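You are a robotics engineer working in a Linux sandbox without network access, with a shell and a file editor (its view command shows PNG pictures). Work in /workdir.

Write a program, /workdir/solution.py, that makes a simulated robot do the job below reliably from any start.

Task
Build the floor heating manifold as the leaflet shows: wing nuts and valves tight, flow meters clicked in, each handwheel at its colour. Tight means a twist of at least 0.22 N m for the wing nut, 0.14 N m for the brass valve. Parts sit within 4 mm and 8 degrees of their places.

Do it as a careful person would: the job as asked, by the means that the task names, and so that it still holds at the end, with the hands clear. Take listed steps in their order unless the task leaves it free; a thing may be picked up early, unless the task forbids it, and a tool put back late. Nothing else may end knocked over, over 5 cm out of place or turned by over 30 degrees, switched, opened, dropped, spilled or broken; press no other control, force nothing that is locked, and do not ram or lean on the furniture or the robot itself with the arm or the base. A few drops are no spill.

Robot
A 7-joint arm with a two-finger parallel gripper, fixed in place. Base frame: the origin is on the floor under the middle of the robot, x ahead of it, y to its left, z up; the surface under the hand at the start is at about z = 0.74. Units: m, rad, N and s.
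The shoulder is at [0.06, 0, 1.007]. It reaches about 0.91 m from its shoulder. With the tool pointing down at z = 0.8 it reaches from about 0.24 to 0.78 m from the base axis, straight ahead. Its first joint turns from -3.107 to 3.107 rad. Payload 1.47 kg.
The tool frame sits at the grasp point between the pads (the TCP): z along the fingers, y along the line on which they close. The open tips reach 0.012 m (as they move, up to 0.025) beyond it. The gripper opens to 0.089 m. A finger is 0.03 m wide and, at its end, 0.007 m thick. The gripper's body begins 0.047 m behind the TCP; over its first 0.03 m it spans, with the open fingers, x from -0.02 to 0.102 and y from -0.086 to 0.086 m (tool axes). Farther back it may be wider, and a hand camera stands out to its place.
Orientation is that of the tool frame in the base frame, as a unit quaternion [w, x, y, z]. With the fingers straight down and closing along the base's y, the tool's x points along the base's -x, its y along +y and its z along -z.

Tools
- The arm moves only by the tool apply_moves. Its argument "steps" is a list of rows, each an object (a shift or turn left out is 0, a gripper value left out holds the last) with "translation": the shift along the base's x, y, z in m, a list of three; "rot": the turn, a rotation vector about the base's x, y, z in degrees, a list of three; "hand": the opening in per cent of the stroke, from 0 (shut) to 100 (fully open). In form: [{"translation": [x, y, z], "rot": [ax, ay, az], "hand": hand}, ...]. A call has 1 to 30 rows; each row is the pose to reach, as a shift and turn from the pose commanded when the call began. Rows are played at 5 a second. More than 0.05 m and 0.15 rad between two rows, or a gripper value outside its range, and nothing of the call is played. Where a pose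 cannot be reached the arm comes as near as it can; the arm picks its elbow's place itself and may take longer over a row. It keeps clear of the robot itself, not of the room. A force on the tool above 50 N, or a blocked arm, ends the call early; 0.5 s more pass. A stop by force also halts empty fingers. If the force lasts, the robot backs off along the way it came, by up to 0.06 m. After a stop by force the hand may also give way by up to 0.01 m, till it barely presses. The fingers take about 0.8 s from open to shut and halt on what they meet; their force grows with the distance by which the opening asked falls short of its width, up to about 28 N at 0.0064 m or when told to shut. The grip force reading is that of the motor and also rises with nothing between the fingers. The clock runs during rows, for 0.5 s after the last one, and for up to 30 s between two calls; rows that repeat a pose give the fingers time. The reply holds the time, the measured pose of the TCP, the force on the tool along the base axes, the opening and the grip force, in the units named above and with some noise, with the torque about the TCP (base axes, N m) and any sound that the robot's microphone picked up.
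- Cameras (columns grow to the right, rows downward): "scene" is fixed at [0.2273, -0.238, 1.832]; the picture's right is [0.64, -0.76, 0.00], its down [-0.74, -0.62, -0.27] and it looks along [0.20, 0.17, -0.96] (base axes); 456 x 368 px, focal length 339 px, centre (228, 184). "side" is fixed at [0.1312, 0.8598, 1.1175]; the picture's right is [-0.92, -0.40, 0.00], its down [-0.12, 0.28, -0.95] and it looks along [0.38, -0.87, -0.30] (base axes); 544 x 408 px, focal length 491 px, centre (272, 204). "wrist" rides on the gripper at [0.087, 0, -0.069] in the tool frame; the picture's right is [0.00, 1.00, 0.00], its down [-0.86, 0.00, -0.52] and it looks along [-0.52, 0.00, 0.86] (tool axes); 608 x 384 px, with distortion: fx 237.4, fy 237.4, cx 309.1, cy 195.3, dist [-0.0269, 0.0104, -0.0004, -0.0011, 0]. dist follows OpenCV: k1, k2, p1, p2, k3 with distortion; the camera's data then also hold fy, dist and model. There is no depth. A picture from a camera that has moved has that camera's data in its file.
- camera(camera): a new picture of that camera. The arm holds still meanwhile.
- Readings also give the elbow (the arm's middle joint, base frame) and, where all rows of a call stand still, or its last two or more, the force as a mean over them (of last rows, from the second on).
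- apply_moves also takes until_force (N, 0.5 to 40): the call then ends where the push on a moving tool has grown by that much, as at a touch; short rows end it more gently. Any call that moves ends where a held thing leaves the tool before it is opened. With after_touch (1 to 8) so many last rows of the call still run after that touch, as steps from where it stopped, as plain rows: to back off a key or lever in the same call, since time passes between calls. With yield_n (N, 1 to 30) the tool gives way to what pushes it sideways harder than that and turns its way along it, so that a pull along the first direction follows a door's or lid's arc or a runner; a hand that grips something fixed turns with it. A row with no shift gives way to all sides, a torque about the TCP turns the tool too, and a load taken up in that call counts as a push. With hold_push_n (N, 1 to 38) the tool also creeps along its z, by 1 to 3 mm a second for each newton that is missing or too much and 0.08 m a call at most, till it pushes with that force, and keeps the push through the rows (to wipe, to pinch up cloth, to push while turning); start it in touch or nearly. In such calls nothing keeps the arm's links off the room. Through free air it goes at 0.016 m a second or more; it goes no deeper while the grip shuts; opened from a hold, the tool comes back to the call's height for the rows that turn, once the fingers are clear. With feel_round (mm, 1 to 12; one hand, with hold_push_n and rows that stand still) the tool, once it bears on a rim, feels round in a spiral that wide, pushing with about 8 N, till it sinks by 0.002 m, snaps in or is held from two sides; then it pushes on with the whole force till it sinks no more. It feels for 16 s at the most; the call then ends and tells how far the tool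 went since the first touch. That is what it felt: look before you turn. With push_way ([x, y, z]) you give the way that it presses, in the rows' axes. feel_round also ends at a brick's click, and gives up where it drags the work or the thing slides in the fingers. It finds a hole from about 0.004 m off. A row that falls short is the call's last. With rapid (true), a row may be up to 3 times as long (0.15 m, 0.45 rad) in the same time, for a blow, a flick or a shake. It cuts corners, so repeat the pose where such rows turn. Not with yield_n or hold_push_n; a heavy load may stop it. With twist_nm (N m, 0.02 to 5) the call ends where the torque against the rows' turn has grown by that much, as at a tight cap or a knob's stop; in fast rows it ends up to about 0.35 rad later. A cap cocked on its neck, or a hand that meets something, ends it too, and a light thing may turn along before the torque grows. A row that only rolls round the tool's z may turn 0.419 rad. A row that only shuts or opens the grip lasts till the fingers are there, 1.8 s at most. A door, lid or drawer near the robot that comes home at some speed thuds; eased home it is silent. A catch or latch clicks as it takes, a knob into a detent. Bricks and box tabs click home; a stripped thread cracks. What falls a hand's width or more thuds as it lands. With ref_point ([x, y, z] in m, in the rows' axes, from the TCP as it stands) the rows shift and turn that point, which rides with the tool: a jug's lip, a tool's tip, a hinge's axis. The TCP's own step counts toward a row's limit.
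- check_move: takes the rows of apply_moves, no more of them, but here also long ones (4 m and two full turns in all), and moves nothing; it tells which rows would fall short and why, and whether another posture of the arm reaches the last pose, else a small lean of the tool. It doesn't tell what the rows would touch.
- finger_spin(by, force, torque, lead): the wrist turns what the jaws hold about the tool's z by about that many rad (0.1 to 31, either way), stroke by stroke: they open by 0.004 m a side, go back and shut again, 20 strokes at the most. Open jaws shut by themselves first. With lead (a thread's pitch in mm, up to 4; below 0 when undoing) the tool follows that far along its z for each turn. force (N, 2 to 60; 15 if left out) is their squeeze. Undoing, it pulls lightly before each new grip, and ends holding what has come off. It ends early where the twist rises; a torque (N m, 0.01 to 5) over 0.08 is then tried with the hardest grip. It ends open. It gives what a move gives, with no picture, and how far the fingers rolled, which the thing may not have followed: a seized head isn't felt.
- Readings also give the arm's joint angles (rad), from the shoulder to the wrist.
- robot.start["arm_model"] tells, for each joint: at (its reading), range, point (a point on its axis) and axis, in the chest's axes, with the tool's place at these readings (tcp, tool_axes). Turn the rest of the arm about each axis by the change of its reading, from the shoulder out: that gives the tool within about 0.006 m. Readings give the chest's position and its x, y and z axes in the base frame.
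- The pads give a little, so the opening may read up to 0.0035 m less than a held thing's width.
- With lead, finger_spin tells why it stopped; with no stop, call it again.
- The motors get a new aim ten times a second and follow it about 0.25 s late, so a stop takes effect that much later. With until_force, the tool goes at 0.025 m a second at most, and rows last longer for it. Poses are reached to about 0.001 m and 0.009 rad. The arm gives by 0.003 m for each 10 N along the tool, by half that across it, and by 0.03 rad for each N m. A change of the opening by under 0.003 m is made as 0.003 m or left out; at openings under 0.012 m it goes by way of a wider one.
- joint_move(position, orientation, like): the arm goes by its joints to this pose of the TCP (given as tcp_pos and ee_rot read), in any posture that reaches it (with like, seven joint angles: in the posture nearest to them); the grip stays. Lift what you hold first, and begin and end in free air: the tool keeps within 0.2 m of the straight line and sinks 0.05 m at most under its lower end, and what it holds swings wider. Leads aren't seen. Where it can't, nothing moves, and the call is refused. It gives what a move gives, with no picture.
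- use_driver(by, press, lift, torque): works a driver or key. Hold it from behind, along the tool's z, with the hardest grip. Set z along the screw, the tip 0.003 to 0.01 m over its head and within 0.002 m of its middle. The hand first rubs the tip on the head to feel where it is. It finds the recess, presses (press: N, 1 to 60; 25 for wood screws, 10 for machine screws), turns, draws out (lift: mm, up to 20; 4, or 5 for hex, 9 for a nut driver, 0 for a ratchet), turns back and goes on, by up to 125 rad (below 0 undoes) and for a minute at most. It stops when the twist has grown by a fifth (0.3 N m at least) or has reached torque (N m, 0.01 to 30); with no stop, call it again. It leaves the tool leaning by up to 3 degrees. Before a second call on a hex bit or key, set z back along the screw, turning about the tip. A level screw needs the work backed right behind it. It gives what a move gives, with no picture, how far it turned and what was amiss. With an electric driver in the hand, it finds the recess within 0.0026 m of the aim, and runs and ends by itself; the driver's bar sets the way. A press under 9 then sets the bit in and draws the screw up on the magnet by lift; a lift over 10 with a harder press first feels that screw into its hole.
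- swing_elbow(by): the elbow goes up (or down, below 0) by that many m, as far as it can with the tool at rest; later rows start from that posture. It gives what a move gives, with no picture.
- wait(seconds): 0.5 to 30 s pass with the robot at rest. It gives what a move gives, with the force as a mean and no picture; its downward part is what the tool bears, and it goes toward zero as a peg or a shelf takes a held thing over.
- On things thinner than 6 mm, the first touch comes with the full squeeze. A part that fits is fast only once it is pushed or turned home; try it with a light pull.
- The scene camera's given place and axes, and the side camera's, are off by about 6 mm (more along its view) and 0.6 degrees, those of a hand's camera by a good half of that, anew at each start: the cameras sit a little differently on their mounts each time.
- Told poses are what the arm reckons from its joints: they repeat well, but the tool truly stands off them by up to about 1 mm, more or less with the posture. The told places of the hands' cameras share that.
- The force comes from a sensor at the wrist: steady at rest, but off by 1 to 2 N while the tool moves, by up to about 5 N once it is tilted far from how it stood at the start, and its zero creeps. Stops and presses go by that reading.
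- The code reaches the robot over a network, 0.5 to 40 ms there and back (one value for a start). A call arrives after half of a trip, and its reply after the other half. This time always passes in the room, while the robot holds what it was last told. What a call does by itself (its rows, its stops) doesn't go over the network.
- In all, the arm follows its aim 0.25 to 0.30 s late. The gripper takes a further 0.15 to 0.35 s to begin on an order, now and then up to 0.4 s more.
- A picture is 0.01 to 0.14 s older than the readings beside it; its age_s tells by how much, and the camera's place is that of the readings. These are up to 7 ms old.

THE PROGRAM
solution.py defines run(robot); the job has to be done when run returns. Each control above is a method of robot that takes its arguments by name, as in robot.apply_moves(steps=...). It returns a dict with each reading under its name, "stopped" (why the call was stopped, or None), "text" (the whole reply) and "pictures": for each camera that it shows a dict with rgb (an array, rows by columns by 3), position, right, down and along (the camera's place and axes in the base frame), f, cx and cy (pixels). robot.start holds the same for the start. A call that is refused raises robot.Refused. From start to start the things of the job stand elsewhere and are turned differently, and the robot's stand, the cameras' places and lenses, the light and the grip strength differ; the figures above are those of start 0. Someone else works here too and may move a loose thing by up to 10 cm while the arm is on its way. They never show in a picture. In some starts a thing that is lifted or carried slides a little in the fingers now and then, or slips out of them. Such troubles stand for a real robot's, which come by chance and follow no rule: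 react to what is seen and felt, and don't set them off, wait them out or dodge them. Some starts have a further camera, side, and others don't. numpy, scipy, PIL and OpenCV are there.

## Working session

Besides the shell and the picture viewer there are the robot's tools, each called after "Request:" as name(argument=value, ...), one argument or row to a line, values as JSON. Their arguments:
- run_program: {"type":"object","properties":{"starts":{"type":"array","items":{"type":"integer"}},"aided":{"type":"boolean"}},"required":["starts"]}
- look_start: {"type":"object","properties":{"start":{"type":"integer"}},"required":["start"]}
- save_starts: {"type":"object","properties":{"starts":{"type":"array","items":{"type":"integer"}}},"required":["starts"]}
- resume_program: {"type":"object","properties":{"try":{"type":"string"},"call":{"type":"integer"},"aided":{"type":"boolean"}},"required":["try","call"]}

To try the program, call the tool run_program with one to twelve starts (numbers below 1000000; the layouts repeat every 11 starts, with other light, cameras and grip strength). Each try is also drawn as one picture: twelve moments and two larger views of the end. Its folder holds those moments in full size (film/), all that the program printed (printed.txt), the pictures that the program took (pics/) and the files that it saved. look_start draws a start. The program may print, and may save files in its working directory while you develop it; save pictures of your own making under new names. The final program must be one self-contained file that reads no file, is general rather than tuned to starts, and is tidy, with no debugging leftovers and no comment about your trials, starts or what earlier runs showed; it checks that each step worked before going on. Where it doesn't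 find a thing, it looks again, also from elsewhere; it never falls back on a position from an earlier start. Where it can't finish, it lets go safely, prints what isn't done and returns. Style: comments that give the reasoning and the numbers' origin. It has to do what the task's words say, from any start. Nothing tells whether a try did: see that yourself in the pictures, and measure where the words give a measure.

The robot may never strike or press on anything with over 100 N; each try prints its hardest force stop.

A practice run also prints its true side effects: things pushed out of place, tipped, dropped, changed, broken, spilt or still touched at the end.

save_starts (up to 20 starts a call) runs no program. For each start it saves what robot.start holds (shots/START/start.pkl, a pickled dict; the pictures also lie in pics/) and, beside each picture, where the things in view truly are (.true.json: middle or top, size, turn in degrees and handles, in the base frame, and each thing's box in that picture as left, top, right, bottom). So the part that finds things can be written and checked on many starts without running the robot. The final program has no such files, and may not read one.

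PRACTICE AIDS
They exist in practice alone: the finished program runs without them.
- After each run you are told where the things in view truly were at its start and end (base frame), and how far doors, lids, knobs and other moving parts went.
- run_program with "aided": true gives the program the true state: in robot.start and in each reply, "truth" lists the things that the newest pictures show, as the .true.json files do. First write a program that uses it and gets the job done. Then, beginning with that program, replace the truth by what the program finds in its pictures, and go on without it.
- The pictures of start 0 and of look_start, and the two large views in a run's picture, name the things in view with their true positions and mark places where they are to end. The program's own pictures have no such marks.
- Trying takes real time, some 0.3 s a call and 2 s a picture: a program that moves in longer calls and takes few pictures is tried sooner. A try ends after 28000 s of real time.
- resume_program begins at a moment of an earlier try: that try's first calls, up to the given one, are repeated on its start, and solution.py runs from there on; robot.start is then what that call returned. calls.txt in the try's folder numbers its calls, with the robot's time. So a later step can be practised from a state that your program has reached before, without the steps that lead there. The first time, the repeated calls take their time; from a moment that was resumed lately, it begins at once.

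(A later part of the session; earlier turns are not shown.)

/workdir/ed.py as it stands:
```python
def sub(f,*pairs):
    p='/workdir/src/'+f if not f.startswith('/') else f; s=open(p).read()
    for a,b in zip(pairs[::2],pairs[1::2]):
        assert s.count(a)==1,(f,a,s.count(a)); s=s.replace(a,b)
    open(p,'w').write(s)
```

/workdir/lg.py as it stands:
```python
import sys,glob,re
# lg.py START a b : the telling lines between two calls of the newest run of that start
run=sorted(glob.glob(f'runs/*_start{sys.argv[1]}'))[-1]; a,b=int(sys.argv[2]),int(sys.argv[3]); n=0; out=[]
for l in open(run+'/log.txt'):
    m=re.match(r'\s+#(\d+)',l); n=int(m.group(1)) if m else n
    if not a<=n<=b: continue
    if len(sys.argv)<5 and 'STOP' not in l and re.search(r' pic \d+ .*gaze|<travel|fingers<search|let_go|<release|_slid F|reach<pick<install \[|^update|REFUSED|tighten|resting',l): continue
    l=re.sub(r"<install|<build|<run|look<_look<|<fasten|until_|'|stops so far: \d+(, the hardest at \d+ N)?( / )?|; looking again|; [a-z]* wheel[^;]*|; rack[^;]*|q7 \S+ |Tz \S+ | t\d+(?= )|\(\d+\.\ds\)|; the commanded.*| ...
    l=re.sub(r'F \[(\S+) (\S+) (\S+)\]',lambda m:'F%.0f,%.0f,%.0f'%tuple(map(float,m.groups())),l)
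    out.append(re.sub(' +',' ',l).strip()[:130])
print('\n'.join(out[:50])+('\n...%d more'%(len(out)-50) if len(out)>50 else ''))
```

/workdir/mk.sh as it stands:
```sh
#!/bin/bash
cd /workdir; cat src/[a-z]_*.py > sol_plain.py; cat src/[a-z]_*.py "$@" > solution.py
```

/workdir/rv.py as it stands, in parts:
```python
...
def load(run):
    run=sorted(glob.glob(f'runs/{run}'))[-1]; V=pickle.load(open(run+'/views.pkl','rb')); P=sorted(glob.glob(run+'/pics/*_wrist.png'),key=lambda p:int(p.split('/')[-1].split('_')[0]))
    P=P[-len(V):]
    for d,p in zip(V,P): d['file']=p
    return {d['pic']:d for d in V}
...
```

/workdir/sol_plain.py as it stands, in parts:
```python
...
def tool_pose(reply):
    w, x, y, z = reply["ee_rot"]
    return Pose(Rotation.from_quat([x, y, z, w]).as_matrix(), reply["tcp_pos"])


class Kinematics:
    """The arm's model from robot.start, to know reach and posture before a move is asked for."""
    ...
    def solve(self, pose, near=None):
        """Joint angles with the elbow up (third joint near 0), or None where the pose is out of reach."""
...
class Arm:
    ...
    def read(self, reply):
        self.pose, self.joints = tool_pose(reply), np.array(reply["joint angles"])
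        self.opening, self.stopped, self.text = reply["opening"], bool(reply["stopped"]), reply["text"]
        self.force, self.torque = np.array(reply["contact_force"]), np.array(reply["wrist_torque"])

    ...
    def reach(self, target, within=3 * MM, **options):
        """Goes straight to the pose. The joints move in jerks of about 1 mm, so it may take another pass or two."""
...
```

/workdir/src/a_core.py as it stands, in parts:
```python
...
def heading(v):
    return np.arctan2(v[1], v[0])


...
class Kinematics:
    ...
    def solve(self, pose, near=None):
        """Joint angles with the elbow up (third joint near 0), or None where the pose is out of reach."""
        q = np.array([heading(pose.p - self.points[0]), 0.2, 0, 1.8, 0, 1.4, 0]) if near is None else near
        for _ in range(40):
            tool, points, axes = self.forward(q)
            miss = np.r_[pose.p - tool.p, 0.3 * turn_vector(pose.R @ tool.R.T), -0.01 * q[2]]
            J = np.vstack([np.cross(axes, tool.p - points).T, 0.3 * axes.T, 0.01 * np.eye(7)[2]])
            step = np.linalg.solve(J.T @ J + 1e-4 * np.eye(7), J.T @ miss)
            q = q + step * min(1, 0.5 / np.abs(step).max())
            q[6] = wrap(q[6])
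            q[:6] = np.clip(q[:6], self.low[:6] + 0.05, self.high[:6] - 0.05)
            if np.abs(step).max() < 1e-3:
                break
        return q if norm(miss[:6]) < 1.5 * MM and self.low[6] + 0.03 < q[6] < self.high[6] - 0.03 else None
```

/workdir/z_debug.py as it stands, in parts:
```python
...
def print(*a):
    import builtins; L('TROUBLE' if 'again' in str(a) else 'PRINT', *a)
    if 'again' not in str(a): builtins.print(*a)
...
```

Request:
run_program(
  starts=[111,112,113,114,115,116,117,118,119,120,121],
  aided=true,
)

```text
start 111: the program ran to its end; ended at 1840 s after 1141 calls; force stops 0; side effects: none; picture: runs/020_start111/film.png
truly, at the start (base frame, m): blue return bar middle [0.17, 0.593, 0.762], turned 51.0 degrees; red supply bar middle [0.031, 0.766, 0.762], turned -143.0 degrees; clamp strap middle [0.125, 0.365, 0.747], turned 82.0 degrees; clamp strap middle [0.287, 0.224, 0.747], turned 27.0 degrees; yellow handwheel middle [0.447, 0.09, 0.751], turned 125.0 degrees; green handwheel middle [0.374, 0.234, 0.751], turned -154.0 degrees; orange handwheel middle [0.556, 0.116, 0.751], turned 76.0 degrees; purple handwheel middle [0.409, 0.147, 0.751], turned -20.0 degrees; wing nut middle [0.357, 0.098, 0.748], turned -109.0 degrees; wing nut middle [0.398, 0.056, 0.748], turned 141.0 degrees; brass valve middle [0.42, 0.275, 0.751], turned 103.0 degrees; flow meter middle [0.499, 0.472, 0.752], turned 4.0 degrees; brass valve middle [0.532, 0.245, 0.768], turned -45.0 degrees; flow meter middle [0.663, 0.317, 0.752], turned -12.0 degrees; brass valve middle [0.571, 0.207, 0.768], turned -45.0 degrees; flow meter middle [0.613, 0.25, 0.777], turned -45.0 degrees
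truly, at the end (base frame, m): blue return bar middle [0.262, 0.4, 0.794], turned -45.0 degrees; red supply bar middle [0.336, 0.474, 0.794], turned -45.0 degrees; clamp strap middle [0.397, 0.347, 0.807], turned -45.0 degrees; clamp strap middle [0.22, 0.524, 0.807], turned -45.0 degrees; yellow handwheel middle [0.218, 0.451, 0.847], turned -174.0 degrees; green handwheel middle [0.254, 0.416, 0.847], turned 39.0 degrees; orange handwheel middle [0.29, 0.38, 0.847], turned 118.0 degrees; purple handwheel middle [0.325, 0.345, 0.847], turned 2.0 degrees; wing nut middle [0.396, 0.346, 0.825], turned -45.0 degrees; wing nut middle [0.219, 0.523, 0.825], turned -29.0 degrees; brass valve middle [0.324, 0.344, 0.829], turned -125.0 degrees; flow meter middle [0.327, 0.489, 0.839], turned -45.0 degrees; brass valve middle [0.254, 0.415, 0.829], turned 130.0 degrees; flow meter middle [0.362, 0.454, 0.839], turned -26.0 degrees; brass valve middle [0.219, 0.451, 0.829], turned 135.0 degrees; flow meter middle [0.292, 0.525, 0.839], turned -14.0 degrees
The manifold is complete.
end t=1840 calls 1139 cpu 105

start 112: the program ran to its end; ended at 1578 s after 955 calls; force stops 0; side effects: none; picture: runs/020_start112/film.png
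truly, at the start (base frame, m): blue return bar middle [0.212, 0.673, 0.762], turned 45.0 degrees; red supply bar middle [0.044, 0.735, 0.762], turned 36.0 degrees; clamp strap middle [0.173, 0.357, 0.747], turned 48.0 degrees; clamp strap middle [0.331, 0.252, 0.747], turned -154.0 degrees; yellow handwheel middle [0.573, 0.092, 0.751], turned -65.0 degrees; green handwheel middle [0.474, 0.232, 0.751], turned -43.0 degrees; orange handwheel middle [0.665, 0.063, 0.751], turned 60.0 degrees; purple handwheel middle [0.46, 0.112, 0.751], turned 22.0 degrees; wing nut middle [0.437, 0.177, 0.748], turned -156.0 degrees; wing nut middle [0.518, 0.057, 0.748], turned 55.0 degrees; brass valve middle [0.471, 0.266, 0.754], turned 93.0 degrees; flow meter middle [0.544, 0.491, 0.752], turned 106.0 degrees; brass valve middle [0.603, 0.245, 0.768], turned -45.0 degrees; flow meter middle [0.658, 0.343, 0.752], turned -46.0 degrees; brass valve middle [0.602, 0.173, 0.751], turned 28.0 degrees; flow meter middle [0.711, 0.272, 0.759], turned 44.0 degrees
truly, at the end (base frame, m): blue return bar middle [0.332, 0.401, 0.794], turned -45.0 degrees; red supply bar middle [0.405, 0.474, 0.794], turned -45.0 degrees; clamp strap middle [0.29, 0.523, 0.807], turned -45.0 degrees; clamp strap middle [0.467, 0.347, 0.807], turned 135.0 degrees; yellow handwheel middle [0.289, 0.452, 0.847], turned -30.0 degrees; green handwheel middle [0.324, 0.416, 0.847], turned 24.0 degrees; orange handwheel middle [0.359, 0.381, 0.847], turned 100.0 degrees; purple handwheel middle [0.395, 0.346, 0.847], turned 47.0 degrees; wing nut middle [0.467, 0.346, 0.825], turned -148.0 degrees; wing nut middle [0.29, 0.523, 0.825], turned -19.0 degrees; brass valve middle [0.395, 0.346, 0.829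], turned -141.0 degrees; flow meter middle [0.397, 0.49, 0.839], turned -27.0 degrees; brass valve middle [0.289, 0.452, 0.829], turned 99.0 degrees; flow meter middle [0.432, 0.454, 0.839], turned -33.0 degrees; brass valve middle [0.324, 0.416, 0.829], turned -6.0 degrees; flow meter middle [0.362, 0.525, 0.839], turned -36.0 degrees
The manifold is complete.
end t=1578 calls 951 cpu 88

start 113: the program ran to its end; ended at 0 s after 0 calls; force stops 0; side effects: none; picture: runs/020_start113/film.png
truly, at the start (base frame, m): blue return bar middle [0.176, 0.527, 0.762], turned 35.0 degrees; red supply bar middle [0.157, 0.682, 0.762], turned 42.0 degrees; clamp strap middle [0.191, 0.331, 0.747], turned 58.0 degrees; clamp strap middle [0.308, 0.187, 0.747], turned 75.0 degrees; yellow handwheel middle [0.618, 0.046, 0.751], turned -69.0 degrees; green handwheel middle [0.48, 0.132, 0.751], turned -33.0 degrees; orange handwheel middle [0.715, -0.011, 0.751], turned 133.0 degrees; purple handwheel middle [0.529, 0.054, 0.751], turned 16.0 degrees; wing nut middle [0.422, 0.086, 0.748], turned 147.0 degrees; wing nut middle [0.484, -0.003, 0.748], turned -179.0 degrees; brass valve middle [0.545, 0.171, 0.751], turned -142.0 degrees; flow meter middle [0.583, 0.283, 0.752], turned 162.0 degrees; brass valve middle [0.603, 0.175, 0.768], turned -45.0 degrees; flow meter middle [0.742, 0.275, 0.752], turned 150.0 degrees; brass valve middle [0.641, 0.136, 0.768], turned -45.0 degrees; flow meter middle [0.684, 0.179, 0.777], turned -45.0 degrees
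truly, at the end (base frame, m): blue return bar middle [0.176, 0.527, 0.762], turned 35.0 degrees; red supply bar middle [0.157, 0.682, 0.762], turned 42.0 degrees; clamp strap middle [0.191, 0.331, 0.747], turned 58.0 degrees; clamp strap middle [0.308, 0.187, 0.747], turned 75.0 degrees; yellow handwheel middle [0.618, 0.046, 0.751], turned -69.0 degrees; green handwheel middle [0.48, 0.132, 0.751], turned -33.0 degrees; orange handwheel middle [0.715, -0.011, 0.751], turned 133.0 degrees; purple handwheel middle [0.529, 0.054, 0.751], turned 16.0 degrees; wing nut middle [0.422, 0.086, 0.748], turned 147.0 degrees; wing nut middle [0.484, -0.003, 0.748], turned -179.0 degrees; brass valve middle [0.545, 0.171, 0.751], turned -142.0 degrees; flow meter middle [0.583, 0.283, 0.752], turned 162.0 degrees; brass valve middle [0.603, 0.175, 0.768], turned -45.0 degrees; flow meter middle [0.742, 0.275, 0.752], turned 150.0 degrees; brass valve middle [0.641, 0.136, 0.768], turned -45.0 degrees; flow meter middle [0.684, 0.179, 0.777], turned -45.0 degrees
^^^^^
  File "solution.py", line 965, in take_stock
    self.table_colour = np.median(np.vstack(colours), 0)[:2]
                                  ~~~~~~~~~^^^^^^^^^
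    return _nx.concatenate(arrs, 0, dtype=dtype, casting=casting)
           ~~~~~~~~~~~~~~~^^^^^^^^^^^^^^^^^^^^^^^^^^^^^^^^^^^^^^^
ValueError: need at least one array to concatenate

end t=0 calls 0 cpu 9

start 114: the program ran to its end; ended at 1660 s after 989 calls; force stops 0; side effects: none; picture: runs/020_start114/film.png
truly, at the start (base frame, m): blue return bar middle [0.261, 0.505, 0.762], turned 38.0 degrees; red supply bar middle [0.185, 0.618, 0.762], turned -125.0 degrees; clamp strap middle [0.186, 0.295, 0.747], turned 53.0 degrees; clamp strap middle [0.321, 0.159, 0.747], turned -118.0 degrees; yellow handwheel middle [0.55, 0.024, 0.751], turned -50.0 degrees; green handwheel middle [0.493, 0.14, 0.751], turned 89.0 degrees; orange handwheel middle [0.58, -0.072, 0.751], turned 15.0 degrees; purple handwheel middle [0.532, 0.078, 0.751], turned -47.0 degrees; wing nut middle [0.485, 0.036, 0.748], turned 59.0 degrees; wing nut middle [0.529, -0.035, 0.748], turned 76.0 degrees; brass valve middle [0.573, 0.154, 0.751], turned 47.0 degrees; flow meter middle [0.619, 0.361, 0.752], turned 153.0 degrees; brass valve middle [0.636, 0.09, 0.751], turned -154.0 degrees; flow meter middle [0.681, 0.182, 0.777], turned -45.0 degrees; brass valve middle [0.664, 0.048, 0.751], turned 2.0 degrees; flow meter middle [0.719, 0.144, 0.777], turned -45.0 degrees
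truly, at the end (base frame, m): blue return bar middle [0.368, 0.294, 0.794], turned -45.0 degrees; red supply bar middle [0.442, 0.368, 0.794], turned -45.0 degrees; clamp strap middle [0.503, 0.241, 0.807], turned -45.0 degrees; clamp strap middle [0.326, 0.417, 0.807], turned -45.0 degrees; yellow handwheel middle [0.324, 0.345, 0.847], turned 12.0 degrees; green handwheel middle [0.36, 0.31, 0.847], turned -91.0 degrees; orange handwheel middle [0.395, 0.275, 0.847], turned 50.0 degrees; purple handwheel middle [0.431, 0.239, 0.847], turned -25.0 degrees; wing nut middle [0.502, 0.24, 0.825], turned -60.0 degrees; wing nut middle [0.325, 0.417, 0.825], turned -87.0 degrees; brass valve middle [0.324, 0.345, 0.829], turned 175.0 degrees; flow meter middle [0.469, 0.348, 0.839], turned -55.0 degrees; brass valve middle [0.43, 0.239, 0.829], turned -145.0 degrees; flow meter middle [0.398, 0.419, 0.839], turned -15.0 degrees; brass valve middle [0.359, 0.31, 0.829], turned 176.0 degrees; flow meter middle [0.434, 0.383, 0.839], turned -16.0 degrees
The manifold is complete.
end t=1660 calls 984 cpu 122

start 115: the program ran to its end; ended at 1543 s after 919 calls; force stops 1, the hardest at 50 N; side effects: none; picture: runs/020_start115/film.png
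truly, at the start (base frame, m): blue return bar middle [0.285, 0.652, 0.762], turned 44.0 degrees; red supply bar middle [0.275, 0.801, 0.762], turned -126.0 degrees; clamp strap middle [0.221, 0.485, 0.747], turned -42.0 degrees; clamp strap middle [0.436, 0.224, 0.747], turned 39.0 degrees; yellow handwheel middle [0.586, 0.118, 0.751], turned -39.0 degrees; green handwheel middle [0.572, 0.191, 0.751], turned 149.0 degrees; orange handwheel middle [0.66, -0.01, 0.751], turned 15.0 degrees; purple handwheel middle [0.627, 0.16, 0.751], turned -150.0 degrees; wing nut middle [0.538, 0.138, 0.748], turned 34.0 degrees; wing nut middle [0.536, 0.049, 0.748], turned 88.0 degrees; brass valve middle [0.606, 0.237, 0.751], turned 44.0 degrees; flow meter middle [0.667, 0.364, 0.752], turned -175.0 degrees; brass valve middle [0.674, 0.245, 0.768], turned -45.0 degrees; flow meter middle [0.716, 0.288, 0.777], turned -45.0 degrees; brass valve middle [0.698, 0.137, 0.751], turned 52.0 degrees; flow meter middle [0.754, 0.25, 0.777], turned -45.0 degrees
truly, at the end (base frame, m): blue return bar middle [0.403, 0.401, 0.794], turned -45.0 degrees; red supply bar middle [0.477, 0.474, 0.794], turned -45.0 degrees; clamp strap middle [0.538, 0.347, 0.807], turned -45.0 degrees; clamp strap middle [0.361, 0.524, 0.807], turned 135.0 degrees; yellow handwheel middle [0.359, 0.452, 0.847], turned 3.0 degrees; green handwheel middle [0.395, 0.416, 0.847], turned -171.0 degrees; orange handwheel middle [0.43, 0.381, 0.847], turned 61.0 degrees; purple handwheel middle [0.466, 0.346, 0.847], turned -115.0 degrees; wing nut middle [0.537, 0.346, 0.825], turned 117.0 degrees; wing nut middle [0.361, 0.523, 0.825], turned 147.0 degrees; brass valve middle [0.43, 0.381, 0.829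], turned 160.0 degrees; flow meter middle [0.539, 0.419, 0.839], turned -69.0 degrees; brass valve middle [0.359, 0.452, 0.829], turned 175.0 degrees; flow meter middle [0.433, 0.525, 0.839], turned -18.0 degrees; brass valve middle [0.394, 0.416, 0.829], turned -125.0 degrees; flow meter middle [0.469, 0.489, 0.839], turned 105.0 degrees
The manifold is complete.
end t=1543 calls 917 cpu 112

start 116: the program ran to its end; ended at 1486 s after 899 calls; force stops 1, the hardest at 50 N; side effects: none; picture: runs/020_start116/film.png
truly, at the start (base frame, m): blue return bar middle [0.229, 0.619, 0.762], turned 44.0 degrees; red supply bar middle [0.083, 0.652, 0.762], turned 44.0 degrees; clamp strap middle [0.163, 0.371, 0.747], turned -157.0 degrees; clamp strap middle [0.338, 0.21, 0.747], turned -143.0 degrees; yellow handwheel middle [0.516, -0.012, 0.751], turned 92.0 degrees; green handwheel middle [0.438, 0.141, 0.751], turned -75.0 degrees; orange handwheel middle [0.558, 0.068, 0.751], turned -142.0 degrees; purple handwheel middle [0.532, 0.156, 0.751], turned -59.0 degrees; wing nut middle [0.333, 0.108, 0.748], turned -170.0 degrees; wing nut middle [0.464, 0.065, 0.748], turned 91.0 degrees; brass valve middle [0.497, 0.194, 0.751], turned 135.0 degrees; flow meter middle [0.555, 0.417, 0.752], turned -113.0 degrees; brass valve middle [0.603, 0.175, 0.768], turned -45.0 degrees; flow meter middle [0.646, 0.217, 0.777], turned -45.0 degrees; brass valve middle [0.602, 0.106, 0.751], turned 171.0 degrees; flow meter middle [0.646, 0.301, 0.752], turned -124.0 degrees
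truly, at the end (base frame, m): blue return bar middle [0.332, 0.33, 0.794], turned -45.0 degrees; red supply bar middle [0.407, 0.403, 0.794], turned -45.0 degrees; clamp strap middle [0.291, 0.453, 0.807], turned 135.0 degrees; clamp strap middle [0.466, 0.275, 0.807], turned -45.0 degrees; yellow handwheel middle [0.288, 0.381, 0.847], turned 159.0 degrees; green handwheel middle [0.324, 0.346, 0.847], turned 4.0 degrees; orange handwheel middle [0.359, 0.31, 0.847], turned -98.0 degrees; purple handwheel middle [0.395, 0.275, 0.847], turned -38.0 degrees; wing nut middle [0.467, 0.276, 0.825], turned -72.0 degrees; wing nut middle [0.29, 0.453, 0.825], turned -43.0 degrees; brass valve middle [0.323, 0.346, 0.829], turned -26.0 degrees; flow meter middle [0.398, 0.418, 0.839], turned -25.0 degrees; brass valve middle [0.288, 0.381, 0.829], turned 102.0 degrees; flow meter middle [0.363, 0.453, 0.839], turned 3.0 degrees; brass valve middle [0.394, 0.275, 0.829], turned -25.0 degrees; flow meter middle [0.433, 0.383, 0.839], turned -16.0 degrees
The manifold is complete.
end t=1486 calls 896 cpu 95

start 117: the program ran to its end; ended at 1804 s after 1065 calls; force stops 1, the hardest at 50 N; side effects: none; picture: runs/020_start117/film.png
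truly, at the start (base frame, m): blue return bar middle [0.135, 0.572, 0.762], turned 45.0 degrees; red supply bar middle [0.056, 0.636, 0.762], turned -133.0 degrees; clamp strap middle [0.114, 0.342, 0.747], turned -144.0 degrees; clamp strap middle [0.328, 0.218, 0.747], turned -129.0 degrees; yellow handwheel middle [0.511, 0.065, 0.751], turned -164.0 degrees; green handwheel middle [0.441, 0.219, 0.751], turned -6.0 degrees; orange handwheel middle [0.564, -0.038, 0.751], turned -5.0 degrees; purple handwheel middle [0.425, 0.145, 0.751], turned 88.0 degrees; wing nut middle [0.413, 0.061, 0.748], turned -145.0 degrees; wing nut middle [0.517, 0.001, 0.748], turned -130.0 degrees; brass valve middle [0.474, 0.265, 0.752], turned -45.0 degrees; flow meter middle [0.614, 0.36, 0.752], turned -122.0 degrees; brass valve middle [0.568, 0.21, 0.768], turned -45.0 degrees; flow meter middle [0.7, 0.356, 0.752], turned -127.0 degrees; brass valve middle [0.606, 0.172, 0.768], turned -45.0 degrees; flow meter middle [0.693, 0.272, 0.752], turned -63.0 degrees
truly, at the end (base frame, m): blue return bar middle [0.297, 0.365, 0.794], turned -45.0 degrees; red supply bar middle [0.371, 0.439, 0.794], turned -45.0 degrees; clamp strap middle [0.254, 0.487, 0.807], turned 135.0 degrees; clamp strap middle [0.431, 0.311, 0.807], turned -45.0 degrees; yellow handwheel middle [0.254, 0.416, 0.847], turned -103.0 degrees; green handwheel middle [0.288, 0.38, 0.847], turned -44.0 degrees; orange handwheel middle [0.324, 0.345, 0.847], turned 69.0 degrees; purple handwheel middle [0.36, 0.31, 0.847], turned 73.0 degrees; wing nut middle [0.255, 0.488, 0.825], turned -72.0 degrees; wing nut middle [0.431, 0.311, 0.825], turned -84.0 degrees; brass valve middle [0.359, 0.309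, 0.829], turned 101.0 degrees; flow meter middle [0.327, 0.49, 0.839], turned -41.0 degrees; brass valve middle [0.253, 0.416, 0.829], turned 134.0 degrees; flow meter middle [0.362, 0.454, 0.839], turned 136.0 degrees; brass valve middle [0.289, 0.38, 0.829], turned 115.0 degrees; flow meter middle [0.433, 0.383, 0.839], turned -26.0 degrees
The manifold is complete.
end t=1804 calls 1062 cpu 116

start 118: the program ran to its end; ended at 2995 s after 1947 calls; force stops 1, the hardest at 50 N; side effects: none; picture: runs/020_start118/film.png
truly, at the start (base frame, m): blue return bar middle [0.167, 0.536, 0.762], turned 56.0 degrees; red supply bar middle [0.125, 0.723, 0.762], turned 54.0 degrees; clamp strap middle [0.182, 0.328, 0.747], turned -110.0 degrees; clamp strap middle [0.302, 0.2, 0.747], turned -121.0 degrees; yellow handwheel middle [0.607, 0.09, 0.751], turned 66.0 degrees; green handwheel middle [0.445, 0.169, 0.751], turned -51.0 degrees; orange handwheel middle [0.611, -0.011, 0.751], turned -11.0 degrees; purple handwheel middle [0.51, 0.083, 0.751], turned 18.0 degrees; wing nut middle [0.402, 0.134, 0.748], turned 109.0 degrees; wing nut middle [0.44, 0.041, 0.748], turned -90.0 degrees; brass valve middle [0.492, 0.223, 0.751], turned 144.0 degrees; flow meter middle [0.61, 0.312, 0.758], turned 35.0 degrees; brass valve middle [0.543, 0.165, 0.751], turned 23.0 degrees; flow meter middle [0.61, 0.252, 0.777], turned -45.0 degrees; brass valve middle [0.606, 0.172, 0.768], turned -45.0 degrees; flow meter middle [0.693, 0.286, 0.752], turned -96.0 degrees
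truly, at the end (base frame, m): blue return bar middle [0.298, 0.364, 0.794], turned -45.0 degrees; red supply bar middle [0.371, 0.438, 0.794], turned -45.0 degrees; clamp strap middle [0.254, 0.487, 0.807], turned 135.0 degrees; clamp strap middle [0.431, 0.312, 0.807], turned 135.0 degrees; yellow handwheel middle [0.253, 0.416, 0.847], turned 128.0 degrees; green handwheel middle [0.289, 0.38, 0.847], turned -31.0 degrees; orange handwheel middle [0.325, 0.345, 0.847], turned 51.0 degrees; purple handwheel middle [0.36, 0.309, 0.847], turned 56.0 degrees; wing nut middle [0.255, 0.488, 0.825], turned -52.0 degrees; wing nut middle [0.431, 0.311, 0.825], turned -120.0 degrees; brass valve middle [0.324, 0.344, 0.829], turned -5.0 degrees; flow meter middle [0.363, 0.453, 0.839], turned -40.0 degrees; brass valve middle [0.36, 0.309, 0.829], turned -6.0 degrees; flow meter middle [0.328, 0.489, 0.839], turned -16.0 degrees; brass valve middle [0.254, 0.415, 0.829], turned 115.0 degrees; flow meter middle [0.434, 0.383, 0.839], turned -35.0 degrees
The manifold is complete.
end t=2995 calls 1944 cpu 72

start 119: the program ran to its end; ended at 0 s after 0 calls; force stops 0; side effects: none; picture: runs/020_start119/film.png
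truly, at the start (base frame, m): blue return bar middle [0.097, 0.666, 0.762], turned 41.0 degrees; red supply bar middle [0.058, 0.809, 0.762], turned -119.0 degrees; clamp strap middle [0.124, 0.441, 0.747], turned 52.0 degrees; clamp strap middle [0.268, 0.3, 0.747], turned 37.0 degrees; yellow handwheel middle [0.48, 0.179, 0.751], turned -67.0 degrees; green handwheel middle [0.403, 0.322, 0.751], turned -157.0 degrees; orange handwheel middle [0.575, 0.162, 0.751], turned 102.0 degrees; purple handwheel middle [0.385, 0.258, 0.751], turned -54.0 degrees; wing nut middle [0.348, 0.204, 0.748], turned -11.0 degrees; wing nut middle [0.403, 0.175, 0.748], turned -151.0 degrees; brass valve middle [0.467, 0.31, 0.751], turned -31.0 degrees; flow meter middle [0.496, 0.551, 0.752], turned 175.0 degrees; brass valve middle [0.532, 0.316, 0.768], turned -45.0 degrees; flow meter middle [0.632, 0.421, 0.752], turned -150.0 degrees; brass valve middle [0.513, 0.264, 0.751], turned 45.0 degrees; flow meter middle [0.613, 0.32, 0.777], turned -45.0 degrees
truly, at the end (base frame, m): blue return bar middle [0.097, 0.666, 0.762], turned 41.0 degrees; red supply bar middle [0.058, 0.809, 0.762], turned -119.0 degrees; clamp strap middle [0.124, 0.441, 0.747], turned 52.0 degrees; clamp strap middle [0.268, 0.3, 0.747], turned 37.0 degrees; yellow handwheel middle [0.48, 0.179, 0.751], turned -67.0 degrees; green handwheel middle [0.403, 0.322, 0.751], turned -157.0 degrees; orange handwheel middle [0.575, 0.162, 0.751], turned 102.0 degrees; purple handwheel middle [0.385, 0.258, 0.751], turned -54.0 degrees; wing nut middle [0.348, 0.204, 0.748], turned -11.0 degrees; wing nut middle [0.403, 0.175, 0.748], turned -151.0 degrees; brass valve middle [0.467, 0.31, 0.751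], turned -31.0 degrees; flow meter middle [0.496, 0.551, 0.752], turned 175.0 degrees; brass valve middle [0.532, 0.316, 0.768], turned -45.0 degrees; flow meter middle [0.632, 0.421, 0.752], turned -150.0 degrees; brass valve middle [0.513, 0.264, 0.751], turned 45.0 degrees; flow meter middle [0.613, 0.32, 0.777], turned -45.0 degrees
Giving up: the board is not in sight.
Not built in: 1 x red bar, 1 x blue bar, 2 x strap, 1 x yellow wheel, 1 x green wheel, 1 x orange wheel, 1 x purple wheel, 4 x meter, 4 x valve, 2 x nut.
end t=0 calls 0 cpu 4

start 120: the program ran to its end; ended at 0 s after 0 calls; force stops 0; side effects: none; picture: runs/020_start120/film.png
truly, at the start (base frame, m): blue return bar middle [0.17, 0.548, 0.762], turned -143.0 degrees; red supply bar middle [0.061, 0.702, 0.762], turned 22.0 degrees; clamp strap middle [0.169, 0.343, 0.747], turned -153.0 degrees; clamp strap middle [0.303, 0.174, 0.747], turned 15.0 degrees; yellow handwheel middle [0.498, 0.046, 0.751], turned -119.0 degrees; green handwheel middle [0.434, 0.221, 0.751], turned -141.0 degrees; orange handwheel middle [0.591, -0.045, 0.751], turned -119.0 degrees; purple handwheel middle [0.516, 0.158, 0.751], turned -35.0 degrees; wing nut middle [0.474, 0.109, 0.748], turned -38.0 degrees; wing nut middle [0.406, 0.081, 0.748], turned -27.0 degrees; brass valve middle [0.525, 0.245, 0.768], turned -43.0 degrees; flow meter middle [0.561, 0.403, 0.752], turned -88.0 degrees; brass valve middle [0.564, 0.208, 0.768], turned -43.0 degrees; flow meter middle [0.655, 0.265, 0.752], turned 7.0 degrees; brass valve middle [0.603, 0.171, 0.768], turned -43.0 degrees; flow meter middle [0.762, 0.253, 0.752], turned 109.0 degrees
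truly, at the end (base frame, m): blue return bar middle [0.17, 0.548, 0.762], turned -143.0 degrees; red supply bar middle [0.061, 0.702, 0.762], turned 22.0 degrees; clamp strap middle [0.169, 0.343, 0.747], turned -153.0 degrees; clamp strap middle [0.303, 0.174, 0.747], turned 15.0 degrees; yellow handwheel middle [0.498, 0.046, 0.751], turned -119.0 degrees; green handwheel middle [0.434, 0.221, 0.751], turned -141.0 degrees; orange handwheel middle [0.591, -0.045, 0.751], turned -119.0 degrees; purple handwheel middle [0.516, 0.158, 0.751], turned -35.0 degrees; wing nut middle [0.474, 0.109, 0.748], turned -38.0 degrees; wing nut middle [0.406, 0.081, 0.748], turned -27.0 degrees; brass valve middle [0.525, 0.245, 0.768], turned -43.0 degrees; flow meter middle [0.561, 0.403, 0.752], turned -88.0 degrees; brass valve middle [0.564, 0.208, 0.768], turned -43.0 degrees; flow meter middle [0.655, 0.265, 0.752], turned 7.0 degrees; brass valve middle [0.603, 0.171, 0.768], turned -43.0 degrees; flow meter middle [0.762, 0.253, 0.752], turned 109.0 degrees
Giving up: the board is not in sight.
Not built in: 1 x red bar, 1 x blue bar, 2 x strap, 1 x yellow wheel, 1 x green wheel, 1 x orange wheel, 1 x purple wheel, 4 x meter, 4 x valve, 2 x nut.
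end t=0 calls 0 cpu 4

start 121: the program ran to its end; ended at 1588 s after 973 calls; force stops 0; side effects: none; picture: runs/020_start121/film.png
truly, at the start (base frame, m): blue return bar middle [0.506, 0.29, 0.762], turned 3.0 degrees; red supply bar middle [0.475, 0.394, 0.762], turned -7.0 degrees; clamp strap middle [0.284, 0.1, 0.747], turned -15.0 degrees; clamp strap middle [0.265, -0.299, 0.747], turned -165.0 degrees; yellow handwheel middle [0.432, -0.374, 0.751], turned -159.0 degrees; green handwheel middle [0.344, -0.171, 0.751], turned -70.0 degrees; orange handwheel middle [0.364, -0.453, 0.751], turned -133.0 degrees; purple handwheel middle [0.418, -0.239, 0.751], turned 17.0 degrees; wing nut middle [0.331, -0.078, 0.748], turned -165.0 degrees; wing nut middle [0.347, -0.299, 0.748], turned -7.0 degrees; brass valve middle [0.462, -0.194, 0.751], turned 147.0 degrees; flow meter middle [0.641, -0.147, 0.752], turned -41.0 degrees; brass valve middle [0.5, -0.257, 0.768], turned -90.0 degrees; flow meter middle [0.56, -0.257, 0.777], turned -90.0 degrees; brass valve middle [0.5, -0.311, 0.768], turned -90.0 degrees; flow meter middle [0.74, -0.225, 0.752], turned -7.0 degrees
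truly, at the end (base frame, m): blue return bar middle [0.418, 0.048, 0.794], turned -90.0 degrees; red supply bar middle [0.522, 0.048, 0.794], turned -90.0 degrees; clamp strap middle [0.476, -0.086, 0.807], turned -90.0 degrees; clamp strap middle [0.475, 0.164, 0.807], turned -90.0 degrees; yellow handwheel middle [0.424, 0.115, 0.847], turned -91.0 degrees; green handwheel middle [0.424, 0.065, 0.847], turned -19.0 degrees; orange handwheel middle [0.424, 0.015, 0.847], turned -88.0 degrees; purple handwheel middle [0.424, -0.035, 0.847], turned 39.0 degrees; wing nut middle [0.475, -0.085, 0.825], turned 80.0 degrees; wing nut middle [0.475, 0.165, 0.825], turned 79.0 degrees; brass valve middle [0.423, -0.035, 0.829], turned 89.0 degrees; flow meter middle [0.528, 0.015, 0.839], turned 109.0 degrees; brass valve middle [0.423, 0.065, 0.829], turned 18.0 degrees; flow meter middle [0.527, 0.115, 0.839], turned -43.0 degrees; brass valve middle [0.423, 0.115, 0.829], turned 59.0 degrees; flow meter middle [0.528, -0.035, 0.839], turned 53.0 degrees
The manifold is complete.
end t=1588 calls 968 cpu 79
```

Request:
save_starts(
  starts=[113,119,120],
)

```text
shots/113: start.pkl, pics/000_scene.true.json, pics/000_wrist.true.json, pics/000_side.true.json
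shots/119: start.pkl, pics/000_scene.true.json, pics/000_wrist.true.json, pics/000_side.true.json
shots/120: start.pkl, pics/000_scene.true.json, pics/000_wrist.true.json, pics/000_side.true.json
```

```bash
cd /workdir && python3 ls.py 020; cat runs/020_start113/log.txt | head -20; cat runs/020_start119/log.txt | head; ls shots | tr '\n' ' '
```

```text
020_start111 b2/1 b2/1 s2/1 s5/40 n2/1 n2/1 m1/1 m2/1 m3/1 m3/1 v1/1 v1/1 v2/1 v3/1 w1/1 w2/1 w1/1 w1/1
020_start112 b2/1 b2/1 s2/1 s2/1 n2/1 n2/1 m2/1 m2/1 m2/1 m3/1 v1/1 v2/1 v3/1 v3/1 w1/1 w1/1 w1/1 w1/1
020_start113 <#0 ValueError: need at least one array to concatenate> <0>
020_start114 b2/1 b2/1 s2/1 s2/1 n2/2 n2/1 m1/1 m1/1 m2/1 m2/1 v3/1 v3/1 v3/1 v2/1 w1/1 w2/1 w1/1 w1/1
020_start115 b2/1 b2/1 s2/1 <#88 strap: it is not where it was> s3/1 n2/1 n2/1 m1/1 m2/1 m3/1 m2/1 <#505 valve: the hand was stopped on its way> <523> v3/1 v2/1 v2/1 v3/2 w1/1 w1/1 w1/1 w1/1
020_start116 b2/1 b2/1 s2/1 s3/1 n2/1 n2/1 m1/1 m2/1 m2/1 m3/1 v1/1 v3/1 v3/1 v2/1 w1/1 w1/2 w1/1 w1/1
020_start117 b2/1 b2/1 s2/1 s2/1 n2/12 n2/1 <#385 meter: the hand was stopped on its way> m3/1 m2/1 <#509 meter: it is not where it was> m4/1 m3/1 v1/1 v1/1 v3/1 <#837 valve: the hand was stopped on its way> <855> v5/1 w1/1 w1/1 w1/3 w1/1
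020_start118 b2/1 b2/1 s3/14 s13/154 n2/1 n2/2 m1/1 m2/1 m2/1 m2/1 v1/1 v2/1 v2/1 v2/1 w1/1 w1/3 w1/1 w1/1
020_start119 <#0 take_stock the board is not in sight>
020_start120 <#0 take_stock the board is not in sight>
020_start121 b2/1 b2/1 s2/1 s2/1 n2/1 n3/3 m1/1 m2/1 m2/1 m3/1 <#567 valve: it is not in the fingers as it should be> v2/1 v1/1 v3/1 v3/1 w1/1 w1/3 w1/1 w1/1
PRINT ^^^^^
  File "solution.py", line 965, in take_stock
    self.table_colour = np.median(np.vstack(colours), 0)[:2]
                                  ~~~~~~~~~^^^^^^^^^
    return _nx.concatenate(arrs, 0, dtype=dtype, casting=casting)
           ~~~~~~~~~~~~~~~^^^^^^^^^^^^^^^^^^^^^^^^^^^^^^^^^^^^^^^
ValueError: need at least one array to concatenate

Traceback (most recent call last):
  File "solution.py", line 1655, in run
    try: _run0(_Robot(robot))
         ~~~~~^^^^^^^^^^^^^^^
  File "solution.py", line 1572, in run
    job.build()
    ~~~~~~~~~^^
  File "solution.py", line 1293, in build
    bench.take_stock()
    ~~~~~~~~~~~~~~~~^^
  File "solution.py", line 1621, in wrapped
take_stock TROUBLE the board is not in sight
PRINT Giving up: the board is not in sight.
PRINT Not built in: 1 x red bar, 1 x blue bar, 2 x strap, 1 x yellow wheel, 1 x green wheel, 1 x orange wheel, 1 x purple wheel, 4 x meter, 4 x valve, 2 x nut.
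PRINT end t=0 calls 0 cpu 4
0 1 10 113 119 120 2 3 4 5 6 7 8 9 
```

```bash
cd /workdir && cat > t15.py <<'EOF'
import pickle,sys,glob
import numpy as np
np.set_printoptions(precision=3,suppress=True,linewidth=200)
exec(open('sol_plain.py').read())
for s in sorted(glob.glob('shots/*/start.pkl')):
    st=pickle.load(open(s,'rb'))
    k=Kinematics(st); q=np.array(st['joint angles'])
    print(s.split('/')[1], q, st['tcp_pos'], 'chest',np.array(st['chest position']), 'solve', k.solve(tool_pose(st), q))
print(k.low,k.high)
EOF
OMP_NUM_THREADS=1 python3 t15.py
```

```text
0 [ 0.499 -0.065  0.009  1.768 -0.002  1.44  -2.635] [0.4607, 0.223, 1.0876] chest [ 0.    -0.     1.007] solve [ 0.507 -0.066  0.002  1.769 -0.002  1.439 -2.634]
1 [ 1.189 -0.29  -0.017  2.1   -0.005  1.332 -1.969] [0.2139, 0.3624, 1.05] chest [ 0.    -0.     1.007] solve [ 1.171 -0.29  -0.002  2.1   -0.     1.331 -1.972]
10 [ 1.203 -0.024  0.012  1.913  0.     1.253 -1.927] [0.2243, 0.4411, 1.0213] chest [ 0.    -0.     1.007] solve [ 1.213 -0.025  0.002  1.913 -0.     1.254 -1.927]
113 [ 1.763 -0.548 -1.403  1.861 -0.548  1.408 -2.655] [0.5334, 0.0293, 1.025] chest [ 0.    -0.     1.007] solve None
119 [ 1.368 -0.703 -0.988  1.894 -0.572  1.665 -2.691] [0.4577, -0.0323, 1.1] chest [-0.    -0.     1.007] solve None
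120 [ 1.271 -0.962 -0.819  2.227 -0.646  1.665 -2.492] [0.3873, -0.0091, 1.0516] chest [-0.     0.     1.007] solve None
2 [ 0.775 -0.208 -0.049  1.895 -0.01   1.454 -2.414] [0.373, 0.2742, 1.0946] chest [0.    0.    1.007] solve [ 0.722 -0.209 -0.002  1.897 -0.     1.454 -2.422]
3 [-0.976 -0.182  0.623  1.813  0.105  1.477  2.77 ] [0.4773, -0.1203, 1.1006] chest [-0.     0.     1.007] solve [-0.283 -0.144  0.002  1.815  0.     1.471  2.861]
4 [ 0.888  0.066  0.014  1.569 -0.002  1.506 -2.238] [0.3674, 0.388, 1.1047] chest [-0.     0.     1.007] solve [ 0.9    0.067  0.002  1.567 -0.002  1.506 -2.238]
5 [ 0.86  -0.234 -0.229  1.969 -0.054  1.401 -2.496] [0.4002, 0.2317, 1.0756] chest [0.    0.    1.007] solve [ 0.6   -0.228 -0.002  1.97  -0.     1.4   -2.543]
6 [ 1.143 -0.539 -0.649  2.203 -0.323  1.393 -2.517] [0.402, 0.1116, 1.0451] chest [-0.     0.     1.007] solve [ 0.318 -0.407 -0.002  2.215 -0.001  1.332 -2.825]
7 [ 0.782 -0.199 -0.042  1.834 -0.009  1.506 -2.4  ] [0.3694, 0.2788, 1.1128] chest [-0.     0.     1.007] solve [ 0.735 -0.199 -0.002  1.835 -0.     1.505 -2.408]
8 [ 0.979 -0.297  0.01   2.002  0.003  1.436 -2.152] [0.2734, 0.3269, 1.0867] chest [-0.     0.     1.007] solve [ 0.99  -0.296  0.002  2.001  0.001  1.436 -2.15 ]
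9 [ 1.007 -0.351 -0.342  1.998 -0.117  1.475 -2.445] [0.3776, 0.2098, 1.0963] chest [ 0.    -0.     1.007] solve [ 0.586 -0.326 -0.002  1.999 -0.001  1.468 -2.555]
[-1.85  -2.025 -3.054 -0.052 -3.054 -1.658 -3.054] [1.85  2.059 3.054 3.159 3.054 3.107 3.054]
```

```bash
cd /workdir && cat > /tmp/e1.py <<'EOF'
from ed import sub
sub('a_core.py',
'''        """Joint angles with the elbow up (third joint near 0), or None where the pose is out of reach."""
        q = np.array([heading(pose.p - self.points[0]), 0.2, 0, 1.8, 0, 1.4, 0]) if near is None else near
''','''        """Joint angles with the elbow up (third joint near 0) or as in the given posture; None if it is out of reach."""
        q = np.array([heading(pose.p - self.points[0]), 0.2, 0, 1.8, 0, 1.4, 0]) if near is None else near
        elbow = q[2]
''',
"-0.01 * q[2]]", "0.01 * (elbow - q[2])]")
EOF
PYTHONPATH=. python3 /tmp/e1.py && ./mk.sh z_debug.py && OMP_NUM_THREADS=1 python3 t15.py | cut -c1-20,100- ; python3 ls.py 020 'hardest at|force on the tool|blocked' | cut -c1-220 | head -20; grep -h -B1 -A1 "STOP" runs/020_start11[5678]/log.txt | grep -v until_force | grep STOP | grep -v twist | cut -c1-330
```

```text
0 [ 0.499 -0.065  0.1.007] solve [ 0.499 -0.066  0.009  1.769 -0.001  1.439 -2.635]
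1 [ 1.189 -0.29  -0..007] solve [ 1.189 -0.29  -0.017  2.1   -0.005  1.331 -1.968]
10 [ 1.203 -0.024  0  1.007] solve [ 1.202 -0.025  0.012  1.913  0.     1.254 -1.928]
113 [ 1.763 -0.548 -  1.007] solve [ 1.761 -0.548 -1.402  1.862 -0.548  1.407 -2.655]
119 [ 1.368 -0.703 - 1.007] solve [ 1.369 -0.702 -0.989  1.893 -0.572  1.665 -2.691]
120 [ 1.271 -0.962 -    1.007] solve [ 1.272 -0.961 -0.819  2.226 -0.646  1.666 -2.493]
2 [ 0.775 -0.208 -0.07] solve [ 0.775 -0.209 -0.049  1.897 -0.01   1.454 -2.413]
3 [-0.976 -0.182  0.  1.007] solve [-0.977 -0.182  0.623  1.814  0.106  1.477  2.769]
4 [ 0.888  0.066  0.1.007] solve [ 0.888  0.067  0.014  1.567 -0.003  1.506 -2.238]
5 [ 0.86  -0.234 -0.007] solve [ 0.86  -0.235 -0.229  1.969 -0.054  1.402 -2.496]
6 [ 1.143 -0.539 -0.1.007] solve [ 1.143 -0.539 -0.65   2.203 -0.322  1.391 -2.518]
7 [ 0.782 -0.199 -0. 1.007] solve [ 0.782 -0.199 -0.042  1.835 -0.008  1.505 -2.401]
8 [ 0.979 -0.297  0. 1.007] solve [ 0.98  -0.296  0.01   2.001  0.003  1.436 -2.152]
9 [ 1.007 -0.351 -0. 1.007] solve [ 1.007 -0.35  -0.342  1.998 -0.116  1.475 -2.444]
[-1.85  -2.025 -3.05
115: #778 t1312 start_thread<advance {hold_push_n: 4} [72.9 -52.1 110.5] [0.7 0.3 -0.0 1.9 0.0 0.9 -1.4] F [2.3 1.1 -0.9] Tz -0.01 o 23.2 STOP stopped in r
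115: #779 t1314 start_thread<advance [72.7 -52.8 114.9] q7 -1.39 F [0.6 -0.6 -0.8] Tz -0.02 o 23.2
115: #780 t1315 start_thread<advance [72.5 -52.8 119.6] q7 -1.39 F [0.7 -0.4 -0.8] Tz -0.03 o 23.2
115: #781 t1317 start_thread<advance [72.0 -52.2 119.0] q7 -2.05 F [0.5 -0.6 -0.8] Tz -0.02 o 23.2
115: #782 t1318 fasten<advance [72.0 -52.3 121.3] q7 -2.05 F [0.2 -0.7 -0.7] Tz -0.02 o 23.2
115: #783 t1319 reach<advance [76.4 -50.9 120.4] q7 -1.98 F [0.1 -0.4 -0.7] Tz -0.01 o 23.2
115: #784 t1320 reach<advance [76.3 -50.8 120.5] q7 -1.98 F [0.3 -0.3 -0.4] Tz -0.02 o 23.2
115: #785 t1323 start_thread<advance {force: 2} [76.3 -50.9 112.0] q7 -1.98 F [0.2 -0.5 0.6] Tz -0.01 o 23.2 STOP
115: #786 t1326 start_thread<advance {hold_push_n: 4} [74.9 -53.4 109.1] q7 2.41 F [-5.7 -2.6 2.9] Tz 0.01 o 23.2
115: #787 t1328 start_thread<advance [74.9 -53.3 109.1] q7 2.41 F [-5.0 -1.3 -3.3] Tz -0.01 o 23.2
115: #788 t1328 start_thread<advance [74.9 -53.3 109.1] q7 2.41 F [-7.2 -2.5 0.7] Tz -0.02 o 23.2
115: #789 t1330 fingers<tighten<finish [74.9 -53.4 109.1] q7 2.42 F [0.3 -0.3 0.2] Tz -0.02 o 36.0
115: #790 t1332 tighten<finish [75.8 -50.6 110.9] q7 -0.57 F [0.5 -0.6 0.0] Tz -0.02 o 36.0
115: #791 t1334 fingers<tighten<finish [73.9 -51.6 110.9] q7 -0.58 F [-3.2 -0.6 1.2] Tz -0.01 o 22.8
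115: #792 t1336 tighten<finish {twist_nm: 0.14} [74.4 -52.9 110.2] q7 2.41 F [-6.7 -3.4 2.1] Tz 0.01 o 22.8
115: #793 t1338 fingers<tighten<finish [74.3 -53.0 110.2] q7 2.41 F [0.4 -0.4 -0.1] Tz -0.02 o 36.0
115: #794 t1340 tighten<finish [76.0 -51.0 110.5] q7 -0.57 F [-0.1 -0.9 -0.2] Tz -0.02 o 36.0
115: #795 t1342 fingers<tighten<finish [74.0 -51.6 110.6] q7 -0.58 F [-3.3 -0.6 1.4] Tz -0.01 o 23.2
115: #796 t1344 tighten<finish {twist_nm: 0.14} [74.4 -52.7 109.6] q7 2.41 F [-5.9 -3.3 2.1] Tz 0.01 o 23.2
115: #797 t1346 fingers<tighten<finish [74.4 -52.7 109.6] q7 2.41 F [0.3 -0.5 0.0] Tz -0.02 o 36.0
  #505 t865 reach<travel<fasten  [293.2 26.2 199.3] [0.4 0.7 0.0 1.1 -0.0 1.3 -0.3] F [-0.1 -0.5 0.4] Tz -0.01 o 0.0 STOP heard: thud / stopped in row 6: the held thing left the tool; the commanded pose is now the measured one
  #523 t897 swing<travel<fasten  [209.7 31.2 202.8] [0.5 0.6 0.0 1.2 -0.0 1.3 -0.8] F [2.9 -3.1 0.1] Tz -0.08 o 0.0 STOP heard: thud / stopped: the held thing left the tool; the commanded pose is now the measured one
  #778 t1312 start_thread<fasten<advance {'hold_push_n': 4} [72.9 -52.1 110.5] [0.7 0.3 -0.0 1.9 0.0 0.9 -1.4] F [2.3 1.1 -0.9] Tz -0.01 o 23.2 STOP stops so far: 1, the hardest at 50 N / stopped in row 4: the force on the tool passed its limit at 50 N (the readings are from after the stop); the c
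  #208 t372 start_thread<fasten<advance {'hold_push_n': 4} [-124.5 -1.8 107.6] [0.9 0.3 0.3 2.0 -0.1 0.8 0.2] F [2.1 -2.4 -1.0] Tz 0.02 o 15.2 STOP stops so far: 1, the hardest at 50 N / stopped in row 8: the force on the tool passed its limit at 50 N (the readings are from after the stop); the c
  #385 t687 reach<travel<put_down  [283.9 218.2 169.8] [0.5 0.7 -0.1 1.5 0.5 0.6 2.3] F [0.4 0.2 0.1] Tz 0.01 o 0.0 STOP heard: thud / stops so far: 1, the hardest at 50 N / stopped in row 5: the held thing left the tool; the commanded pose is now the measured one
  #837 t1417 reach<travel<put_down  [195.0 -2.4 110.4] [0.5 0.2 0.0 2.1 -0.0 0.8 1.4] F [-0.2 0.2 0.0] Tz 0.00 o 0.0 STOP stops so far: 1, the hardest at 50 N / stopped in row 3: the held thing left the tool; the commanded pose is now the measured one
  #855 t1450 reach<travel<put_down  [221.5 -62.2 139.8] [0.3 0.0 0.0 2.3 0.3 0.9 1.3] F [0.0 0.1 0.3] Tz 0.00 o 0.0 STOP heard: thud / stops so far: 1, the hardest at 50 N / stopped in row 4: the held thing left the tool; the commanded pose is now the measured one
```

```bash
cd /workdir && grep -n "install DONE" runs/020_start111/log.txt | head -5; python3 lg.py 111 80 150
```

```text
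49:install DONE red bar [-7.0 46.8 54.0] tilt 0 t=87 (1.6s)
73:install DONE blue bar [-7.0 -57.2 54.0] tilt 0 t=117 (0.5s)
98:install DONE strap [-125.0 -0.1 66.0] tilt 0 t=149 (0.6s)
397:install DONE strap [125.3 -0.2 66.0] tilt 0 t=542 (3.2s)
501:install DONE nut [-125.0 0.0 84.5] tilt 0 t=700 (1.6s)
#81 pic 18 confirm
confirm strap [-125.0 -0.1 66.0] tilt 0 True score 1.01 seen 1.00
install DONE strap [-125.0 -0.1 66.0] tilt 0 t=149
best strap [-80.1 -178.9 7.0] tilt 0 cost 0.2 w 22.0 open 36.0 build
#82 fingers<pick<advance [-125.7 0.1 140.0] F0,1,-0 o 34.0
#85 pic 19 confirm
confirm strap [-87.4 -174.4 7.0] tilt 0 True score 0.81 seen 1.00
best strap [-87.4 -174.4 7.0] tilt 0 cost 0.2 w 22.0 open 36.0 build
#86 reach<pick<advance [-87.6 -173.3 60.2] F-0,0,0 o 34.0
#87 reach<pick<advance {force: 6} [-86.6 -174.7 30.7] F-0,1,-0 o 34.0
#88 reach<pick<advance {force: 6} [-88.2 -174.5 30.6] F-0,0,0 o 34.0
#89 reach<pick<advance {force: 6} [-87.1 -174.2 30.7] F-0,1,-0 o 34.0
#90 fingers<pick<advance [-87.0 -174.4 30.7] F-0,0,0 o 22.0
#91 pick<advance [-87.0 -173.8 55.3] F0,1,-1 o 22.0
#95 reach<advance [124.6 0.3 111.9] F0,0,-1 o 22.0
#96 reach<advance [124.7 0.1 113.1] F0,0,-2 o 22.0
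#97 press<lower {force: 2} [124.8 1.0 104.5] F0,1,0 o 22.0 STOP
#98 press<lower {force: 9} [124.8 0.7 104.5] F-0,-0,0 o 22.0 STOP
#99 fasten<advance [125.0 0.3 113.0] F-0,0,-2 o 22.0
#100 reach<advance [125.7 1.5 112.5] F-0,0,-1 o 22.0
#101 press<lower {force: 2} [125.6 1.9 104.9] F-0,0,0 o 22.0 STOP
#102 press<lower {force: 9} [125.6 2.3 104.9] F-0,0,0 o 22.0 STOP
#103 fasten<advance [125.7 2.0 112.3] F0,0,-1 o 22.0
#104 reach<advance [124.8 0.9 112.7] F0,0,-2 o 22.0
#105 reach<advance [123.7 1.7 112.4] F-0,0,-1 o 22.0
#106 reach<advance [124.8 1.0 113.0] F-0,0,-2 o 22.0
#107 press<lower {force: 2} [124.9 1.5 104.7] F-0,0,0 o 22.0 STOP
#108 press<lower {force: 9} [124.9 1.8 104.7] F-0,0,0 o 22.0 STOP
#109 fasten<advance [125.0 1.5 112.3] F-0,0,-2 o 22.0
#110 reach<advance [123.7 -0.0 113.3] F0,0,-1 o 22.0
#111 reach<advance [123.4 0.1 112.4] F0,0,-2 o 22.0
#112 press<lower {force: 2} [123.4 0.8 104.8] F-0,0,0 o 22.0 STOP
#113 press<lower {force: 9} [123.4 1.0 104.8] F-1,-0,1 o 22.0 STOP
#114 fasten<advance [123.7 -0.0 112.5] F-0,0,-1 o 22.0
#115 reach<advance [123.5 -0.6 112.5] F0,0,-2 o 22.0
#116 reach<advance [124.8 -0.4 113.0] F0,0,-1 o 22.0
#117 reach<advance [125.2 -1.4 112.4] F0,0,-1 o 22.0
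#118 press<lower {force: 2} [124.5 -0.9 104.7] F0,1,-0 o 22.0 STOP
#119 press<lower {force: 9} [124.5 -0.9 104.7] F-0,-0,0 o 22.0 STOP
#120 fasten<advance [124.4 -1.1 112.4] F-0,0,-1 o 22.0
#121 reach<advance [125.5 -1.1 113.1] F-0,0,-1 o 22.0
#122 press<lower {force: 2} [125.6 -0.8 104.7] F-0,-0,-0 o 22.0 STOP
#123 press<lower {force: 9} [125.7 -0.3 104.7] F-0,-0,0 o 22.0 STOP
#124 fasten<advance [125.7 -1.0 112.4] F0,0,-1 o 22.0
#125 reach<advance [126.7 0.6 112.9] F-0,0,-2 o 22.0
#126 press<lower {force: 2} [126.5 1.0 104.7] F-0,0,0 o 22.0 STOP
#127 press<lower {force: 9} [126.5 1.3 104.7] F-0,-0,0 o 22.0 STOP
#128 fasten<advance [126.7 0.3 112.1] F0,0,-1 o 22.0
#129 reach<advance [125.0 2.7 112.8] F0,0,-1 o 22.0
#130 reach<advance [126.2 3.0 113.0] F0,0,-1 o 22.0
...20 more
```

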